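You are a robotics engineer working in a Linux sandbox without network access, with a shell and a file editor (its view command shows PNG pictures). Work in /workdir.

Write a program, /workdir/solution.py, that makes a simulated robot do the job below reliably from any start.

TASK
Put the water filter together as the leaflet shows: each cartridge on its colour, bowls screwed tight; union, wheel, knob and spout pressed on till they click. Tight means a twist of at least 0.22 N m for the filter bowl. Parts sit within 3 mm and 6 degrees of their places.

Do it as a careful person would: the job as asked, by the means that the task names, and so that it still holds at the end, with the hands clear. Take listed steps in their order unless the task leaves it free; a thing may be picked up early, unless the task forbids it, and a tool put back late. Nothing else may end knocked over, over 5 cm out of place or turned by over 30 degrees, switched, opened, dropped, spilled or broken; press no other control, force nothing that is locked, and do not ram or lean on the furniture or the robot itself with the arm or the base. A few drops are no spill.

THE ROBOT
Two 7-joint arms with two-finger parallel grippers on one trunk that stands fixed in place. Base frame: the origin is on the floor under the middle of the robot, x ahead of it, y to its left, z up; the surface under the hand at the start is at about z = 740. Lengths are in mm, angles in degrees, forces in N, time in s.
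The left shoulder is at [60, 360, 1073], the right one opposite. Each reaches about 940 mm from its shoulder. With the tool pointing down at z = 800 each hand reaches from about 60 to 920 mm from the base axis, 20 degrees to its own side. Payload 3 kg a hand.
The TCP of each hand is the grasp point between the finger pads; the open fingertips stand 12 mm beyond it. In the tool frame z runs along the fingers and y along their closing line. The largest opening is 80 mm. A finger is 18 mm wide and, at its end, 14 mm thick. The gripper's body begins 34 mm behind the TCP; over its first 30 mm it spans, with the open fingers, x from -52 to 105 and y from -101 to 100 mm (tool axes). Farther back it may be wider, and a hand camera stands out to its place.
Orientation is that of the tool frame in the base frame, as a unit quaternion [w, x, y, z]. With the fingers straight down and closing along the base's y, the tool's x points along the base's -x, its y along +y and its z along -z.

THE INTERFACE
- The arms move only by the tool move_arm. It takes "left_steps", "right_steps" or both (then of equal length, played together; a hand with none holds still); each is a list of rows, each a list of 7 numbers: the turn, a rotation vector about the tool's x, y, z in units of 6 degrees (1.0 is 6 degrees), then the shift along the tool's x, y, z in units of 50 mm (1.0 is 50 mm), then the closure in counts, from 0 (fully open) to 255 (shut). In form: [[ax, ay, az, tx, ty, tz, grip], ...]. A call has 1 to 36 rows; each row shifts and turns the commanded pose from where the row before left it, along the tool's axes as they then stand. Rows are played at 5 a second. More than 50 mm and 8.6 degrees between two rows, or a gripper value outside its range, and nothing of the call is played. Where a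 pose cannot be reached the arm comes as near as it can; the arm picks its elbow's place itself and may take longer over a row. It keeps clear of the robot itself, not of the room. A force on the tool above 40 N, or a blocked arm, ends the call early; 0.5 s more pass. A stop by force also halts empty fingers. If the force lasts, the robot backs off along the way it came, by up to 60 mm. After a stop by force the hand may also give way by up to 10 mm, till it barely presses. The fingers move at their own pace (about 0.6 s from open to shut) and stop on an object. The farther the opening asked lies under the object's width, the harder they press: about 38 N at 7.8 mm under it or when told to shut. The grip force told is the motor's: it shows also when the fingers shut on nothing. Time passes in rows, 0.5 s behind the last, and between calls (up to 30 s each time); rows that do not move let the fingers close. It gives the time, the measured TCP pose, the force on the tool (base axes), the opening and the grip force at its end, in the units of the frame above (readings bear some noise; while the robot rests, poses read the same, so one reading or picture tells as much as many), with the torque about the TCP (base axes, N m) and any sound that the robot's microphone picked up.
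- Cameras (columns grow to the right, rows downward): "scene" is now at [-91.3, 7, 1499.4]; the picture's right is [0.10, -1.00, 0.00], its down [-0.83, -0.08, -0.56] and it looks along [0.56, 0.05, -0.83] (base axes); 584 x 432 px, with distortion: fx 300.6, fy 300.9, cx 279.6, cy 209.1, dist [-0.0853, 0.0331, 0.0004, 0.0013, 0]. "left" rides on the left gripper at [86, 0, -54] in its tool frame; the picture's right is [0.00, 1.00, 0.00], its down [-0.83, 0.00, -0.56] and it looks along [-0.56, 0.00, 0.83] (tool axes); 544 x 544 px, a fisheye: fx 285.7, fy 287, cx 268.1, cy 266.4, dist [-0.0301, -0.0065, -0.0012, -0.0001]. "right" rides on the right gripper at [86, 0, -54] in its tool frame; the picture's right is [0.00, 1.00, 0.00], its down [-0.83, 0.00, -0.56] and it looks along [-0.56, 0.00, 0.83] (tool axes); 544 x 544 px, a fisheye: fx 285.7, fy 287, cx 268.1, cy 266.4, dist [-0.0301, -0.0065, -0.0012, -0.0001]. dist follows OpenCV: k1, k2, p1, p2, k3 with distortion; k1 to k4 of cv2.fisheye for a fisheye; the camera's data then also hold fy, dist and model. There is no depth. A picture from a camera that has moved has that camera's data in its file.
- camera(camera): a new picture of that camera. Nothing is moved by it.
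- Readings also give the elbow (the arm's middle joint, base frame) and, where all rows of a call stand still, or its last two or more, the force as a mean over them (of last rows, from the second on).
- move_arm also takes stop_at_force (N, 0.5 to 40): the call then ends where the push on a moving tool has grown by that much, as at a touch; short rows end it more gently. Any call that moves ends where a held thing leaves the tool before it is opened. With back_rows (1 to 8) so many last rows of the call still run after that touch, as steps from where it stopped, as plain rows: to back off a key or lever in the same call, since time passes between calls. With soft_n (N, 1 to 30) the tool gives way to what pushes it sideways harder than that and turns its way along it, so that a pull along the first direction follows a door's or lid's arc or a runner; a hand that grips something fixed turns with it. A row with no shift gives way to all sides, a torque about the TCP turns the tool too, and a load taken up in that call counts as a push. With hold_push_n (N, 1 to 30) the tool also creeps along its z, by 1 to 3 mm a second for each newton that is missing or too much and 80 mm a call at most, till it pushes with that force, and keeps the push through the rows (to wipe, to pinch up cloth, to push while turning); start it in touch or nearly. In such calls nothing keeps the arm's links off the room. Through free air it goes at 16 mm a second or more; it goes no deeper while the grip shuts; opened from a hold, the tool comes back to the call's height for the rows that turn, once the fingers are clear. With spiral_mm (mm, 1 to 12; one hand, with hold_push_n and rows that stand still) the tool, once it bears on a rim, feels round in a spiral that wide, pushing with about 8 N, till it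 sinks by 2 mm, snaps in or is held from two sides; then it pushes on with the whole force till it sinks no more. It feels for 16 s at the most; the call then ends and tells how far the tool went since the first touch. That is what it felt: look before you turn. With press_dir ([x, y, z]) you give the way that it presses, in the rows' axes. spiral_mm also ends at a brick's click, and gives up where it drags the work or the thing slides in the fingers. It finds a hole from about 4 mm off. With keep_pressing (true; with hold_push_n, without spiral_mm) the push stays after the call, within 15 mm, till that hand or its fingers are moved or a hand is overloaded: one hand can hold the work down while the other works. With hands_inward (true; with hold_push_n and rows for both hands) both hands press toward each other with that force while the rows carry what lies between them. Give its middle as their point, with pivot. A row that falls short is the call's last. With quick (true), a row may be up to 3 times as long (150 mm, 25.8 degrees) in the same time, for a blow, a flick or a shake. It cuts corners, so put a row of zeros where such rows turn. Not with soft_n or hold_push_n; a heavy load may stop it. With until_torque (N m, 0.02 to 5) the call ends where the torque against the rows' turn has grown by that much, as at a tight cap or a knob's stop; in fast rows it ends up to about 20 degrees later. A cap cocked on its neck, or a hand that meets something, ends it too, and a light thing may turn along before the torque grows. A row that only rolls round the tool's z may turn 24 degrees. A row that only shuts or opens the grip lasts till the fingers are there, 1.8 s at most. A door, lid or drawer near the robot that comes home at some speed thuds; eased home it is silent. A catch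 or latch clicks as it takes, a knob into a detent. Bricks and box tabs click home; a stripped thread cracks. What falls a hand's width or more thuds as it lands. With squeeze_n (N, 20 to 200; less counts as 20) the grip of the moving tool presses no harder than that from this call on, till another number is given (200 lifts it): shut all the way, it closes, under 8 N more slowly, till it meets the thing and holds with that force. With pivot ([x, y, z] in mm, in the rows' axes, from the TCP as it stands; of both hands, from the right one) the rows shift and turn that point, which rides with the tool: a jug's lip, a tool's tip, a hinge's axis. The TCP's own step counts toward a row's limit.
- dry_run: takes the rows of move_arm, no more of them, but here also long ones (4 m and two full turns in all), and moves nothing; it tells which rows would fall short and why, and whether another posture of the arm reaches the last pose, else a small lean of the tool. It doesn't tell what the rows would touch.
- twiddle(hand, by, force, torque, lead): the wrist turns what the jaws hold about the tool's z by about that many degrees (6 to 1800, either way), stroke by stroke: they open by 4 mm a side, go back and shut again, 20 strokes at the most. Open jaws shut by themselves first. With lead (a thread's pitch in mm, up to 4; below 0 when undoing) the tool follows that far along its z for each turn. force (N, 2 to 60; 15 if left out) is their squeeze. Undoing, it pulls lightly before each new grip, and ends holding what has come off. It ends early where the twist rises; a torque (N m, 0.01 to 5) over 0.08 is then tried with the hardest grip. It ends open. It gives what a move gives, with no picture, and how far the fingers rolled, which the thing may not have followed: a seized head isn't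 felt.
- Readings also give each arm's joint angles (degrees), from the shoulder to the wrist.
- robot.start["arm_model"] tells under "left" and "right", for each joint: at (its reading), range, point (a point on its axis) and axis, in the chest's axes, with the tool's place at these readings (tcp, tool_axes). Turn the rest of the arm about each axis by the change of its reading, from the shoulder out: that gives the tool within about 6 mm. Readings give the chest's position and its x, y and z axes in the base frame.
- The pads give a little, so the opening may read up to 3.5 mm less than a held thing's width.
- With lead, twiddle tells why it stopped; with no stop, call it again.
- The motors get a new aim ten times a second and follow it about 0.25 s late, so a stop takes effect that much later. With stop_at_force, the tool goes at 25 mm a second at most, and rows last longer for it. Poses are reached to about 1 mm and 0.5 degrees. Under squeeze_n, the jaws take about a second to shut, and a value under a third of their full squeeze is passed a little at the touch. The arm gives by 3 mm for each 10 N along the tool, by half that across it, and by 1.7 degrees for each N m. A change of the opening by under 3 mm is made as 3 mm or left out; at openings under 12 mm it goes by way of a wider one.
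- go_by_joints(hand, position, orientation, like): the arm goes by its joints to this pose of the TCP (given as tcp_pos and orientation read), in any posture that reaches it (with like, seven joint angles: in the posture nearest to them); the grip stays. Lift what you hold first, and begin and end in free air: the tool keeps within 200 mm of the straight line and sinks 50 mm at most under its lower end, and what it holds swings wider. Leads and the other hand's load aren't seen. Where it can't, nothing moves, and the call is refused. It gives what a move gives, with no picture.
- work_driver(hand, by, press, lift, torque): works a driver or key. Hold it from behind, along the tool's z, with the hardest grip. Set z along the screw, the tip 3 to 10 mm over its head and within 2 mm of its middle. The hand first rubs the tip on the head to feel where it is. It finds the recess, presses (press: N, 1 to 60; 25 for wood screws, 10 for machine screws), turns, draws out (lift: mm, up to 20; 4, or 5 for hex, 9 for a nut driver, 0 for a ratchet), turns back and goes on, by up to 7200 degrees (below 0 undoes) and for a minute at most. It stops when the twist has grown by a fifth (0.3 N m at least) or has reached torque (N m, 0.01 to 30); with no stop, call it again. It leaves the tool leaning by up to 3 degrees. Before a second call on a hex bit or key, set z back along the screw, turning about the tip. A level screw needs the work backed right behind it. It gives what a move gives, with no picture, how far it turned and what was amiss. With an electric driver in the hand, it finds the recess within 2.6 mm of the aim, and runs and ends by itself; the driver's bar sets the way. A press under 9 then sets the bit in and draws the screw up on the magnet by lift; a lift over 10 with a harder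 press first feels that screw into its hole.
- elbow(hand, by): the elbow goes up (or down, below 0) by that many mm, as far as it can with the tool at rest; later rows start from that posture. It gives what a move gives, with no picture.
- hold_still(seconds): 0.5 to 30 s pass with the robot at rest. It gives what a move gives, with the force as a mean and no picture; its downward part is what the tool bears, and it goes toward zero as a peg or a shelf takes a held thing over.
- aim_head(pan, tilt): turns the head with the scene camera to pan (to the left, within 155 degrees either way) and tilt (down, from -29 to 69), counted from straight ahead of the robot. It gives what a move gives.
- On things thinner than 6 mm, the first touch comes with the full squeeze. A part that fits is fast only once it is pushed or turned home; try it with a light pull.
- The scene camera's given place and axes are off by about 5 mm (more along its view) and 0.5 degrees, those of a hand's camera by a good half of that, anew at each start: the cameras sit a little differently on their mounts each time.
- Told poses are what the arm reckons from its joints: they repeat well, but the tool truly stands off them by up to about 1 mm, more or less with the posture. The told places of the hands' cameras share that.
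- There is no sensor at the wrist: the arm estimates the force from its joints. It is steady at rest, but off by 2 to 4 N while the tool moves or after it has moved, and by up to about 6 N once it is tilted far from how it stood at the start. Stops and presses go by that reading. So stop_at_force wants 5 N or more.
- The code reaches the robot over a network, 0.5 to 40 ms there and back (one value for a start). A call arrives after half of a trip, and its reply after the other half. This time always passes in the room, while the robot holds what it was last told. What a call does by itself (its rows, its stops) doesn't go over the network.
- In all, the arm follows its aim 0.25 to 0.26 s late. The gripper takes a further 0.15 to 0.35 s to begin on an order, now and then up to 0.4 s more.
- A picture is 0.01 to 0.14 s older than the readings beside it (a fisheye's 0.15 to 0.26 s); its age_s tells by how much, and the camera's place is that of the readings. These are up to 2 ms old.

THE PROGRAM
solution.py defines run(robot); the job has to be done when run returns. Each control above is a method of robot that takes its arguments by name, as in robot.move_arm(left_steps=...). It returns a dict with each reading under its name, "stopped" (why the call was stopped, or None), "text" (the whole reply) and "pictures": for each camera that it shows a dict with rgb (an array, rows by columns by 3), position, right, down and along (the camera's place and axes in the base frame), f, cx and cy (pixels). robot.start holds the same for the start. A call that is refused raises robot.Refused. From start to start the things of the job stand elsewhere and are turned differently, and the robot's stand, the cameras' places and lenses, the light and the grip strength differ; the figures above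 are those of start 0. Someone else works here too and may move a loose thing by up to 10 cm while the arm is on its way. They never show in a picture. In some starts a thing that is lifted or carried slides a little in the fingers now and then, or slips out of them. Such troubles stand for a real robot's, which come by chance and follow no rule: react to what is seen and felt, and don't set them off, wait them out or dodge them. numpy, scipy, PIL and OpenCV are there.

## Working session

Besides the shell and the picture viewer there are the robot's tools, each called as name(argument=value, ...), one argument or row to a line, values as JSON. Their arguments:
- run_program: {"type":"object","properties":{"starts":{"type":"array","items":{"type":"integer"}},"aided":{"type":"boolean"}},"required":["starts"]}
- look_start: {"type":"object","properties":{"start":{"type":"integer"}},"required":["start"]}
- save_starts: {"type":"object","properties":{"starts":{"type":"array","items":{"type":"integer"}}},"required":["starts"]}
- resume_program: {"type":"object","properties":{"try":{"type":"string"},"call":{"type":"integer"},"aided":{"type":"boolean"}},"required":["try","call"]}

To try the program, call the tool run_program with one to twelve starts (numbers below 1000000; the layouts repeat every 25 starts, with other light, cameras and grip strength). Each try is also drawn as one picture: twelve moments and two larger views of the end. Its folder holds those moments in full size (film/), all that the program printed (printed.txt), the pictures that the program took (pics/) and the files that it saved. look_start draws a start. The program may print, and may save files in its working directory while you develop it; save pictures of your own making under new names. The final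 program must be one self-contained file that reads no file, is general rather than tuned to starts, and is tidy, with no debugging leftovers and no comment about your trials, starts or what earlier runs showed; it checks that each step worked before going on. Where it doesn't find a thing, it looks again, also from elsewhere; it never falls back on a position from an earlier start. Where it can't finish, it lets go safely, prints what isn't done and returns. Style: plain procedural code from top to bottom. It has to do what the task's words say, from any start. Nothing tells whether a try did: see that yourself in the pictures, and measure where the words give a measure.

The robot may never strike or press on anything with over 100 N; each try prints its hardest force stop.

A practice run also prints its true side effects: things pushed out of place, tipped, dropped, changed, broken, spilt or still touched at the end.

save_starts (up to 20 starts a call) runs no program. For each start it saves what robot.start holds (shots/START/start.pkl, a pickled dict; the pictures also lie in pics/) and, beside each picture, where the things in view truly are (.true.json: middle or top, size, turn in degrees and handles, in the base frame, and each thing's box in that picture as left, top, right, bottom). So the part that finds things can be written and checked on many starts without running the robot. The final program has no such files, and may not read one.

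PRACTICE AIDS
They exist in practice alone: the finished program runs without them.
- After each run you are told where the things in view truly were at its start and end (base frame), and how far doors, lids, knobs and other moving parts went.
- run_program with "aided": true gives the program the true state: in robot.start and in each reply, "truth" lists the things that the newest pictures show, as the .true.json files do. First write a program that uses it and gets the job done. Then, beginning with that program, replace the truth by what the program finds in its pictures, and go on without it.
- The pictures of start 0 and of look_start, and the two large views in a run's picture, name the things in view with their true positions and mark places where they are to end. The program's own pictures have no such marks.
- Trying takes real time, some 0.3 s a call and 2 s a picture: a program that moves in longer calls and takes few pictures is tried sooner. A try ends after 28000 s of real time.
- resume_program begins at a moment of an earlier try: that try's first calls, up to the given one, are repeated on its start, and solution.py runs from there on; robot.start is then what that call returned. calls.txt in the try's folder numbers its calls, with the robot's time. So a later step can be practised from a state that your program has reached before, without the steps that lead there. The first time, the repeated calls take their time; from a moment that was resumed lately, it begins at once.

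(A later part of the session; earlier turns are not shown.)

```bash
cd /workdir; wc -l src/*.py dev/*.py; cat src/10_geometry.py src/20_shapes.py
```

```text
   79 src/10_geometry.py
  128 src/20_shapes.py
   85 src/30_kit.py
  172 src/40_camera.py
  208 src/45_find.py
  113 src/50_arm.py
   31 dev/base0.py
   15 dev/data.py
   91 dev/exp0.py
   49 dev/fitgeo.py
   59 dev/geo.py
   36 dev/lib.py
   15 dev/sheet.py
   44 dev/t_ba.py
    7 dev/t_ba2.py
   28 dev/t_ba3.py
   24 dev/t_ba4.py
   23 dev/t_base.py
   11 dev/t_base2.py
   15 dev/t_base3.py
   14 dev/t_cal.py
   32 dev/t_col.py
   18 dev/t_find.py
   40 dev/t_he.py
    8 dev/t_paint.py
   39 dev/t_parts.py
   25 dev/t_seal.py
   14 dev/t_spout.py
   22 dev/t_spout2.py
   18 dev/t_spout3.py
   22 dev/t_spout4.py
   24 dev/t_x.py
 1509 total
import itertools

import cv2
import numpy as np
from scipy import ndimage
from scipy.optimize import least_squares
from scipy.spatial import cKDTree
from scipy.spatial.transform import Rotation

# ---------------------------------------------------------------------------
# Geometry. A pose is a 4 x 4 matrix; lengths are in mm, angles in degrees.
# ---------------------------------------------------------------------------

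X, Y, Z = np.eye(3)
DOWN = np.diag([-1.0, 1.0, -1.0])
RANDOM = np.random.default_rng(0)


def unit(v):
    v = np.asarray(v, float)
    return v / (np.linalg.norm(v, axis=-1, keepdims=True) + 1e-12)


def turn(vector):
    return Rotation.from_rotvec(np.asarray(vector, float), degrees=True).as_matrix()


def turn_vector(rotation):
    return Rotation.from_matrix(rotation).as_rotvec(degrees=True)


def angle_between(a, b):
    return np.degrees(np.arccos(np.clip(unit(a) @ unit(b), -1, 1)))


def turn_onto(a, b):
    """The shortest rotation that takes direction a to direction b."""
    axis = np.cross(a, b)
    if np.linalg.norm(axis) < 1e-9:
        axis = np.cross(a, [0.3, 0.5, 0.8])
    return turn(unit(axis) * angle_between(a, b))


def heading(v):
    return np.degrees(np.arctan2(v[1], v[0]))


def wrap(angle):
    return (angle + 180) % 360 - 180


def pose_of(place=(0, 0, 0), rotation=np.eye(3)):
    pose = np.eye(4)
    pose[:3, :3], pose[:3, 3] = rotation, place
    return pose


def inverse(pose):
    return pose_of(-pose[:3, :3].T @ pose[:3, 3], pose[:3, :3].T)


def apply(pose, points):
    return np.asarray(points, float) @ pose[:3, :3].T + pose[:3, 3]


def shifted(pose, by):
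    return pose_of(pose[:3, 3] + by, pose[:3, :3])


def nudged(pose, twist, about):
    """The pose shifted by twist[:3] and turned by twist[3:] about a point."""
    rotation = turn(twist[3:])
    return pose_of(about + twist[:3] + rotation @ (pose[:3, 3] - about), rotation @ pose[:3, :3])


def grid(*axes):
    return np.stack(np.meshgrid(*axes, indexing="ij"), -1)


# ---------------------------------------------------------------------------
# Shapes: turned profiles and boxes, each face with a paint.
# ---------------------------------------------------------------------------

PAINTS = ["white", "red", "green", "blue", "orange", "cream", "black", "grey", "metal", "mat", "wood", "glass"]
PAINT = {name: k for k, name in enumerate(PAINTS)}


def lathe(paint, profile, at=(0, 0, 0), axis=Z):
    """Faces of a profile of (radius, height[, paint from here on]) points, walked with the solid on the left."""
    faces = []
    for a, b in zip(profile, profile[1:]):
        paint = a[2] if len(a) > 2 else paint
        faces.append([*at, *unit(axis), a[0], a[1], b[0], b[1], PAINT[paint]])
    return faces


def pipe(paint, path, radius):
    return [lathe(paint, [(radius, 0), (radius, np.linalg.norm(b - a))], a, b - a) for a, b in zip(path, path[1:])]


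def face_normal(face):
    return unit([face[9] - face[7], face[6] - face[8]])


def ring_of(face, radius, spacing, least):
    """Unit vectors all round a face's axis."""
    count = max(least, int(2 * np.pi * radius / spacing))
    angles = (np.arange(count) + 0.5) * 2 * np.pi / count
    across = turn_onto(Z, face[3:6])
    return np.outer(np.cos(angles), across[:, 0]) + np.outer(np.sin(angles), across[:, 1])


def make_shape(lathes, boxes=(), spacing=2.5):
    """Gathers what seeing and planning need: faces, boxes, rim points, flank points and points on the skin."""
    rims, flanks, skin = [], [], []
    for faces in map(np.array, lathes):
        closed = np.allclose(faces[0, 6:8], faces[-1, 8:10])
        for a, b in zip(faces, np.roll(faces, -1, 0) if closed else faces[1:]):
            na, nb, out = face_normal(a), face_normal(b), ring_of(a, a[8], spacing, 14)
            convex = na[0] * nb[1] - na[1] * nb[0] > 0
            crease = a[10] != b[10] or (convex and na @ nb < 0.6)
            if a[8] > 0 and (crease or convex):
                rims.append(np.column_stack([a[:3] + a[9] * a[3:6] + a[8] * out, np.cross(a[3:6], out),
                                             na[0] * out + na[1] * a[3:6], nb[0] * out + nb[1] * a[3:6],
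                                             np.full(len(out), crease)]))
        for face in faces:
            normal, length = face_normal(face), np.linalg.norm(face[8:10] - face[6:8])
            count = max(1, round(length / spacing))
            for k in range(count):
                radius, height = face[6:8] + (face[8:10] - face[6:8]) * (k + 0.5) / count
                if normal[0] > 0.9 and length > 2:
                    flanks.append([*face[:6], radius, height, *normal])
                out = ring_of(face, radius, 1.6 * spacing, 5)
                skin.append(np.column_stack([face[:3] + height * face[3:6] + radius * out,
                                             normal[0] * out + normal[1] * face[3:6], np.full(len(out), face[10])]))
    for low, high, paint in boxes:
        for normal in (X, Y, Z, -X, -Y):
            start, stop = np.where(normal > 0, high, low), np.where(normal < 0, low, high)
            side = grid(*[np.linspace(a, b, int(np.ceil((b - a) / 7)) + 1) for a, b in zip(start, stop)])
            skin.append(np.array([[*point, *normal, PAINT[paint]] for point in side.reshape(-1, 3)]))
    skin = np.vstack(skin)
    middle = (skin[:, :3].min(0) + skin[:, :3].max(0)) / 2
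    return {"faces": np.array(sum(lathes, [])).reshape(-1, 11), "boxes": list(boxes), "skin": skin,
            "rims": np.vstack(rims + [np.zeros((0, 13))]), "flanks": np.array(flanks).reshape(-1, 10),
            "middle": middle, "radius": np.linalg.norm(skin[:, :3] - middle, axis=1).max() + 2}


def cast(shape, eye, rays):
    """Distance to, and paint of, the first opaque face along each ray; all in the shape's own frame."""
    faces = shape["faces"][shape["faces"][:, 10] != PAINT["glass"]]
    offset, axis = eye - faces[:, :3], faces[:, 3:6]
    r0, z0, r1, z1 = faces[:, 6:10].T
    height, climb, outward = (offset * axis).sum(1), rays @ axis.T, rays @ offset.T
    flat = np.abs(z1 - z0) < 1e-6
    slope = (r1 - r0) / np.where(flat, 1, z1 - z0)
    radius = r0 + slope * (height - z0)
    a, b, c = 1 - climb ** 2, outward - height * climb, (offset ** 2).sum(1) - height ** 2
    with np.errstate(all="ignore"):
        t = (z0 - height) / climb
        reached = a * t * t + 2 * b * t + c
        best = np.where(flat & (t > 0) & ((reached - r0 ** 2) * (reached - r1 ** 2) <= 0), t, np.inf)
        a, b, c = a - (slope * climb) ** 2, b - radius * slope * climb, c - radius ** 2
        root = np.sqrt(b * b - a * c)
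        for t in ((-b - root) / a, (-b + root) / a):
            z = height + t * climb
            best = np.where(~flat & (t > 0) & ((z - z0) * (z - z1) <= 0) & (t < best), t, best)
        paints = list(faces[:, 10])
        for low, high, paint in shape["boxes"]:
            t0, t1 = (low - eye) / rays, (high - eye) / rays
            near, far = np.minimum(t0, t1).max(1), np.maximum(t0, t1).min(1)
            best = np.column_stack([best, np.where((near < far) & (near > 0), near, np.inf)])
            paints.append(PAINT[paint])
    distance = best.min(1)
    return distance, np.where(np.isfinite(distance), np.array(paints, int)[best.argmin(1)], -1)


def cast_all(things, eye, rays):
    """The same for several (shape, pose) pairs, in the base frame."""
    distance, paint = np.full(len(rays), np.inf), np.full(len(rays), -1)
    for shape, pose in things:
        near = np.flatnonzero(np.linalg.norm(np.cross(rays, apply(pose, shape["middle"]) - eye), axis=1) < shape["radius"])
        if len(near):
            d, p = cast(shape, apply(inverse(pose), eye), rays[near] @ pose[:3, :3])
            first = d < distance[near]
            distance[near[first]], paint[near[first]] = d[first], p[first]
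    return distance, paint


def outline(shape, eye):
    """Points and tangents of the edges that a shape shows to an eye, in its own frame."""
    rims, flanks = shape["rims"], shape["flanks"]
    first, second = (((eye - rims[:, :3]) * rims[:, k:k + 3]).sum(1) > 0 for k in (6, 9))
    rims = rims[(first != second) | (first & (rims[:, 12] > 0))]
    origin, axis, (radius, height, outward, upward) = flanks[:, :3], flanks[:, 3:6], flanks[:, 6:].T
    eye_height = ((eye - origin) * axis).sum(1)
    toward = eye - origin - eye_height[:, None] * axis
    cosine = (radius * outward - upward * (eye_height - height)) / (np.linalg.norm(toward, axis=1) * outward + 1e-9)
    shown = np.abs(cosine) < 0.9
    points, tangents = [rims[:, :3]], [rims[:, 3:6]]
    for side in (-1, 1):
        sine = side * np.sqrt(np.clip(1 - cosine ** 2, 0, 1))
        out = cosine[:, None] * unit(toward) + sine[:, None] * np.cross(axis, unit(toward))
        points.append((origin + height[:, None] * axis + radius[:, None] * out)[shown])
        tangents.append((outward[:, None] * axis - upward[:, None] * out)[shown])
    return np.vstack(points), np.vstack(tangents)
```

```bash
cd /workdir; cat src/30_kit.py src/40_camera.py
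```

```text
# ---------------------------------------------------------------------------
# The kit. Each part stands along its z, with its origin under its middle.
# ---------------------------------------------------------------------------

TABLE = 740.0
TRAY_TOP = TABLE + 8
PLATE = 35.2
NECKS = [(-92, 30), (0, 30), (92, 30)]
INLET, WHEEL_PIN, KNOB_PIN, SOCKET = (-123.9, -42), (-46, -42), (46, -42), (123.9, -42)
CARTRIDGES = ["cream", "black", "orange"]


def box(low, high, paint):
    return np.array(low, float), np.array(high, float), paint


def base_shape():
    flush, lathes = PLATE + 0.1, []
    for (x, y), paint in zip(NECKS, CARTRIDGES):
        lathes.append(lathe("white", [(24.35, PLATE), (24.35, 53.2), (20.4, 53.2), (20.4, flush, paint), (6, flush),
                                      (6, 58), (3.4, 60.6), (0, 60.6)], (x, y, 0)))
        lathes.append(lathe("white", [(7, flush), (5.8, flush, paint), (0, flush)], (x - 8, y - 40, 0)))
    lathes.append(lathe("white", [(18, PLATE), (16.7, PLATE, "red"), (16.7, 46.6), (12.95, 46.6, "white"), (12.95, 57.2),
                                  (7.3, 57.2), (7.3, PLATE)], (*INLET, 0)))
    for pin, paint in ((WHEEL_PIN, "green"), (KNOB_PIN, "blue")):
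        lathes.append(lathe("white", [(12, PLATE), (10.85, PLATE, paint), (10.85, 40.85), (3.85, 40.85, "grey"),
                                      (3.85, 51.7), (0, 51.7)], (*pin, 0)))
    lathes.append(lathe("metal", [(11.6, PLATE), (11.6, 60), (6.85, 60), (6.85, PLATE)], (*SOCKET, 0)))
    return make_shape(lathes, [box((-150, -70, 0), (150, 70, PLATE - 0.1), "white")])


def cap(paint, radius, height, chamfer):
    return lathe(paint, [(0, 0), (radius, 0), (radius, height - 0.7 * chamfer), (radius - 1.2 * chamfer, height), (0, height)])


def cartridge_shape(paint):
    return make_shape([lathe(paint, [(7.5, 0), (18.5, 0), (18.5, 1.4, "white"), (18.5, 7.4, paint), (18.5, 77.6, "white"),
                                     (18.5, 83.6, paint), (18.5, 85), (7.5, 85), (7.5, 0)])])


def spout_shape():
    rise = [(0, -29.5 + 29.5 * np.cos(a), 95.5 + 29.5 * np.sin(a)) for a in np.radians(np.arange(0, 91, 15))]
    fall = [(0, -47 + 15 * np.cos(a), 110 + 15 * np.sin(a)) for a in np.radians(np.arange(90, 181, 22.5))]
    foot = lathe("metal", [(0, 0), (4.7, 0), (4.7, 20.5), (9, 20.5), (9, 39.8), (4.9, 39.8)])
    mouth = lathe("metal", [(4.9, 0), (4.9, 17.5), (0, 17.5)], fall[-1], -Z)
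    return make_shape([foot, mouth] + pipe("metal", np.array([(0, 0, 39.8), *rise, *fall]), 4.9))


def leaflet_shape():
    corners = np.array([(6, -210, 0), (306, -210, 0), (306, 210, 0), (6, 210, 0), (6, -210, 0)], float)
    return make_shape(pipe("white", corners, 0.2), [box((0, -210, -1), (306, 210, 0), "white")], spacing=6)


SHAPES = {
    "base": base_shape(),
    "leaflet": leaflet_shape(),
    "holder": make_shape([lathe("mat", [(10.3, 0), (10.3, 13), (6.6, 13, "black"), (6.6, 0), (0, 0)])]),
    "pedestal": make_shape([lathe("mat", [(28, 0), (28, 8), (22.6, 8), (22.6, 10.7), (0, 10.7)])]),
    "seal": make_shape([lathe("black", [(25.2, 0), (29.1, 0), (29.1, 4.9), (25.2, 4.9), (25.2, 0)])]),
    **{paint: cartridge_shape(paint) for paint in CARTRIDGES},
    "disc": make_shape([lathe("grey", [(0, 0), (6, 0), (6, 12.4), (20.9, 12.4), (20.9, 20.8), (18.8, 22), (0, 22)])]),
    "bowl": make_shape([lathe("blue", [(25.6, 0), (28.4, 0), (28.4, 18), (25.6, 18), (25.6, 0)]),
                        lathe("glass", [(28.5, 18), (28.5, 93)]),
                        lathe("blue", [(0, 93), (28.4, 93), (28.4, 98.5), (17.2, 98.5), (17.2, 114.4), (0, 114.4)])]),
    "strainer": make_shape([lathe("metal", [(0, 0), (6.6, 0), (6.6, 31.8), (7.1, 31.8), (7.1, 33), (0, 33)])]),
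    "union": make_shape([cap("red", 16.9, 31.5, 2.8),
                         lathe("red", [(5.4, 16), (5.4, 26), (4.4, 34), (0, 34)], (0, 0, 23), -X)]),
    "wheel": make_shape([cap("green", 15.9, 17, 1.5)]),
    "knob": make_shape([cap("blue", 12.6, 23.5, 1.5)]),
    "spout": spout_shape(),
}


def hand_boxes(width):
    """The gripper in its tool frame: fingers first, then body, connector, camera and wrist."""
    half = width / 2
    fingers = [box((-9, half, -6), (9, half + 14, 12), "black"), box((-10.5, half + 5, -14), (10.5, half + 20, -6), "white"),
               box((-10.5, half + 10, -35), (10.5, half + 27, -14), "white")]
    fingers += [box((low[0], -high[1], low[2]), (high[0], -low[1], high[2]), paint) for low, high, paint in fingers]
    return fingers + [box((-20, -102, -60), (20, 102, -34), "white"), box((-27, -102, -115), (27, 102, -60), "white"),
                      box((-54, -18, -80), (-20, 18, -43), "black"), box((70, -18, -84), (109, 18, -47), "black"),
                      box((27, -8, -100), (80, 8, -68), "black"), box((-46, -46, -270), (46, 46, -100), "white"),
                      box((-85, -85, -162), (0, 0, -116), "white")]


# ---------------------------------------------------------------------------
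# Pictures, and fitting a shape to the edges in them.
# ---------------------------------------------------------------------------

def lens_radius(view, angle):
    k, s = view["dist"], angle * angle
    return angle * (1 + s * (k[0] + s * (k[1] + s * (k[2] + s * k[3]))))


def project(view, points):
    x, y, z = np.moveaxis(apply(inverse(view["pose"]), points), -1, 0)
    radius = np.hypot(x, y) + 1e-9
    scale = lens_radius(view, np.minimum(np.arctan2(radius, z), 1.5)) / radius
    return np.stack([x * scale * view["f"] + view["cx"], y * scale * view["fy"] + view["cy"]], -1)


def rays_through(view, pixels):
    flat = (pixels - [view["cx"], view["cy"]]) / [view["f"], view["fy"]]
    angles = np.linspace(0, 1.5, 200)
    angle = np.interp(np.linalg.norm(flat, axis=1), lens_radius(view, angles), angles)
    return np.column_stack([unit(flat) * np.sin(angle)[:, None], np.cos(angle)]) @ view["pose"][:3, :3].T


def lookup(image, pixels):
    """The image's values at (column, row) places, interpolated; zero outside it."""
    flat = np.asarray(pixels, np.float32).reshape(-1, 2)
    padded = np.zeros((len(flat) // 1024 + 1, 1024, 2), np.float32)
    padded.reshape(-1, 2)[:len(flat)] = flat
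    values = cv2.remap(image, padded, None, cv2.INTER_LINEAR)
    return values.reshape(-1, *image.shape[2:])[:len(flat)].reshape(*np.shape(pixels)[:-1], *image.shape[2:])


def make_view(picture, tool, width):
    """A hand camera's picture with its pose, the part that shows the room, and its edges.

    The edges are directions as doubled angles, with a length that saturates at 1."""
    axes = Rotation.from_matrix(np.column_stack([picture["right"], picture["down"], picture["along"]])).as_matrix()
    view = {**picture, "told": pose_of(picture["position"], axes)}
    view["pose"] = view["told"]
    view["gripper"] = ({"faces": np.zeros((0, 11)), "boxes": hand_boxes(width)[:7], "middle": np.zeros(3), "radius": 1e4}, tool)
    height, breadth = picture["rgb"].shape[:2]
    pixels = grid(np.arange(1.5, height, 4), np.arange(1.5, breadth, 4))[..., ::-1]
    hidden = np.isfinite(cast_all([view["gripper"]], view["told"][:3, 3], rays_through(view, pixels.reshape(-1, 2)))[0])
    within = np.linalg.norm(pixels - [view["cx"], view["cy"]], axis=2) < view["f"]
    within[[0, -1]] = within[:, [0, -1]] = False
    for name, mask in (("within", within), ("clear", within & ~ndimage.binary_dilation(hidden.reshape(within.shape), iterations=3))):
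        view[name] = cv2.resize(mask.astype(np.float32), (breadth, height), interpolation=cv2.INTER_NEAREST)
    image = cv2.GaussianBlur(picture["rgb"].astype(np.float32), (0, 0), 1.0)
    gx, gy = (cv2.Scharr(image, -1, dx, 1 - dx) / 32 for dx in (1, 0))
    xx, xy, yy = (gx * gx).sum(2), (gx * gy).sum(2), (gy * gy).sum(2)
    view["gx"], view["gy"], view["faint"] = gx, gy, 2.0 + 0.025 * image.mean(2)
    view["edges"] = np.dstack([xx - yy, 2 * xy]) / (xx + yy + 2 * view["faint"] ** 2)[..., None]
    return view


def seen_edges(shape, pose, view, others):
    """Those edge points of a shape that nothing hides in a view: place, pixel and the pixel's normal."""
    eye = view["pose"][:3, 3]
    points, tangents = outline(shape, apply(inverse(pose), eye))
    points, tangents = apply(pose, points), tangents @ pose[:3, :3].T
    pixels = project(view, points)
    along = project(view, points + 0.1 * tangents) - pixels
    normals = unit(along)[:, ::-1] * [1, -1]
    reach = np.linalg.norm(points - eye, axis=1)
    shown = (lookup(view["within"], pixels) > 0.99) & (np.linalg.norm(along, axis=1) * reach > 0.03 * view["f"])
    sideways = unit(np.cross(tangents, points - eye)) * 0.15
    free = [cast_all([(shape, pose), view["gripper"], *others], eye, unit(points + side * sideways - eye))[0] > reach - 1.5 for side in (-1, 1)]
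    shown &= free[0] | free[1]
    return points[shown], pixels[shown], normals[shown]


def pixel_motion(view, points, about, freedom):
    """How far the points' pixels move for one unit of each freedom (rows of shift and turn)."""
    moves = freedom[:, None, :3] + np.cross(np.radians(freedom[:, None, 3:]), points - about)
    return (project(view, points + 0.01 * moves) - project(view, points)) * 100


def nearest_edges(view, pixels, normals, reach):
    """How far along each normal the picture's edge lies, and how clear it is (0 to 1)."""
    steps = np.arange(-reach - 1, reach + 1.01, 0.5)
    line = pixels[:, None] + steps[:, None] * normals[:, None]
    along = normals[:, None, ::-1] * [1, -1]
    slope = sum(lookup(view["gx"], line + k * along) * normals[:, None, :1]
                + lookup(view["gy"], line + k * along) * normals[:, None, 1:] for k in (-1.2, 0, 1.2)) / 3
    strength = np.linalg.norm(slope, axis=2)
    left, middle, right = strength[:, :-2], strength[:, 1:-1], strength[:, 2:]
    clearness = middle ** 2 / (middle ** 2 + 2 * lookup(view["faint"], pixels)[:, None] ** 2)
    rating = np.where((middle >= left) & (middle > right), clearness * np.exp(-0.5 * (steps[1:-1] / reach * 1.5) ** 2), 0)
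    pick = np.arange(len(pixels)), rating.argmax(1)
    between = 0.25 * (left - right)[pick] / np.minimum((left - 2 * middle + right)[pick], -1e-6)
    found = rating[pick] > 0
    return np.where(found, steps[1:-1][pick[1]] + between, 0), np.where(found, clearness[pick], 0)


def search_pose(shape, pose, views, freedom, others):
    """Tries many poses within about two units of each freedom and keeps the one that lies best on edges."""
    about, groups = apply(pose, shape["middle"]), []
    for view in views:
        points, pixels, normals = seen_edges(shape, pose, view, others)
        keep = RANDOM.permutation(len(points))[:max(60, 300 // len(views))]
        doubled = np.column_stack([normals[:, 0] ** 2 - normals[:, 1] ** 2, 2 * normals[:, 0] * normals[:, 1]])
        groups.append((view["edges"], pixels[keep], doubled[keep], pixel_motion(view, points[keep], about, freedom)))
    total = sum(len(group[1]) for group in groups) + 1e-9
    best = np.zeros((1, len(freedom)))
    for spread, count in ((1.0, 1000), (0.4, 500), (0.2, 400), (0.08, 300)):
        tries = np.vstack([best, best[RANDOM.integers(len(best), size=count)] + RANDOM.normal(0, spread, (count, len(freedom)))])
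        score = sum((lookup(edges, pixels + np.tensordot(tries, motion, 1)) * doubled).sum((1, 2))
                    for edges, pixels, doubled, motion in groups) / total - 0.004 * (tries ** 2).sum(1)
        best = tries[np.argsort(-score)[:int(16 * spread) + 3]]
    return nudged(pose, best[0] @ freedom, about)


def refine_pose(shape, pose, views, freedom, others=()):
    """Draws the shape's edges onto the nearest ones in the pictures; gives the pose and the share that matched."""
    gone, matched = np.zeros(len(freedom)), 0.0
    for reach in (2.5, 2.0, 1.5, 1.5):
        about, rows = apply(pose, shape["middle"]), []
        for view in views:
            points, pixels, normals = seen_edges(shape, pose, view, others)
            if len(points):
                motion = (pixel_motion(view, points, about, freedom) * normals).sum(2).T
                rows.append(np.column_stack([motion, *nearest_edges(view, pixels, normals, reach)]))
        if sum(map(len, rows)) < 12:
            return pose, 0.0
        rows = np.vstack(rows)
        motion, gap, clearness, step = rows[:, :-2], rows[:, -2], rows[:, -1], np.zeros(len(freedom))
        for _ in range(5):
            weight = clearness / (1 + ((gap - motion @ step) / (0.4 * reach)) ** 2) ** 2
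            step = np.linalg.solve((motion.T * weight) @ motion + 2 * np.eye(len(step)), (motion.T * weight) @ gap - 2 * gone)
        gone += step
        pose = nudged(pose, step @ freedom, about)
        matched = np.mean(clearness * (np.abs(gap - motion @ step) < 1.0))
    return pose, matched


def fit_pose(shape, pose, views, freedom, others=()):
    return refine_pose(shape, search_pose(shape, pose, views, freedom, others), views, freedom, others)


def freedoms(shift=(0, 0, 0), tilt=(0, 0, 0), axes=np.eye(3)):
    """Rows of shift and turn along the given axes, each as large as the doubt in that direction."""
    rows = [[*(size * axis), 0, 0, 0] for size, axis in zip(shift, axes.T) if size]
    return np.array(rows + [[0, 0, 0, *(size * axis)] for size, axis in zip(tilt, axes.T) if size])


def calibrate(views, base):
    """How a camera truly sits on its hand, and where the base stands, from several views of the base."""
    shape, doubt = SHAPES["base"], np.array([2.5, 2.5, 4, 0.3, 0.3, 0.3, 20, 20, 0.7, 0.1, 0.1, 3])
    alone = [fit_pose(shape, base, [view], freedoms((3, 3, 3), (0.5, 0.5, 1)))[0] for view in views]

    def placed(x):
        mount = pose_of(x[:3], turn(x[3:6]))
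        return mount, nudged(base, x[6:], base[:3, 3]), [{**view, "pose": view["told"] @ mount} for view in views]

    def misfit(x, sightings):
        _, pose, moved = placed(x)
        gaps = [((project(view, apply(pose, points)) - pixels) * normals).sum(1)
                for view, (points, pixels, normals) in zip(moved, sightings)]
        return np.concatenate([np.arcsinh(3 * np.concatenate(gaps)) / 3, x / doubt])

    x = np.zeros(12)
    for reach in (0, 2.5, 1.5, 1.5):
        _, pose, moved = placed(x)
        sightings = []
        for view, own in zip(moved if reach else views, [pose] * len(views) if reach else alone):
            points, pixels, normals = seen_edges(shape, own, view, ())
            gap, clearness = nearest_edges(view, pixels, normals, max(reach, 1.5))
            sightings.append((apply(inverse(own), points), pixels + gap[:, None] * normals, normals * clearness[:, None]))
        x = least_squares(misfit, x, args=(sightings,)).x
    return placed(x)[:2]
```

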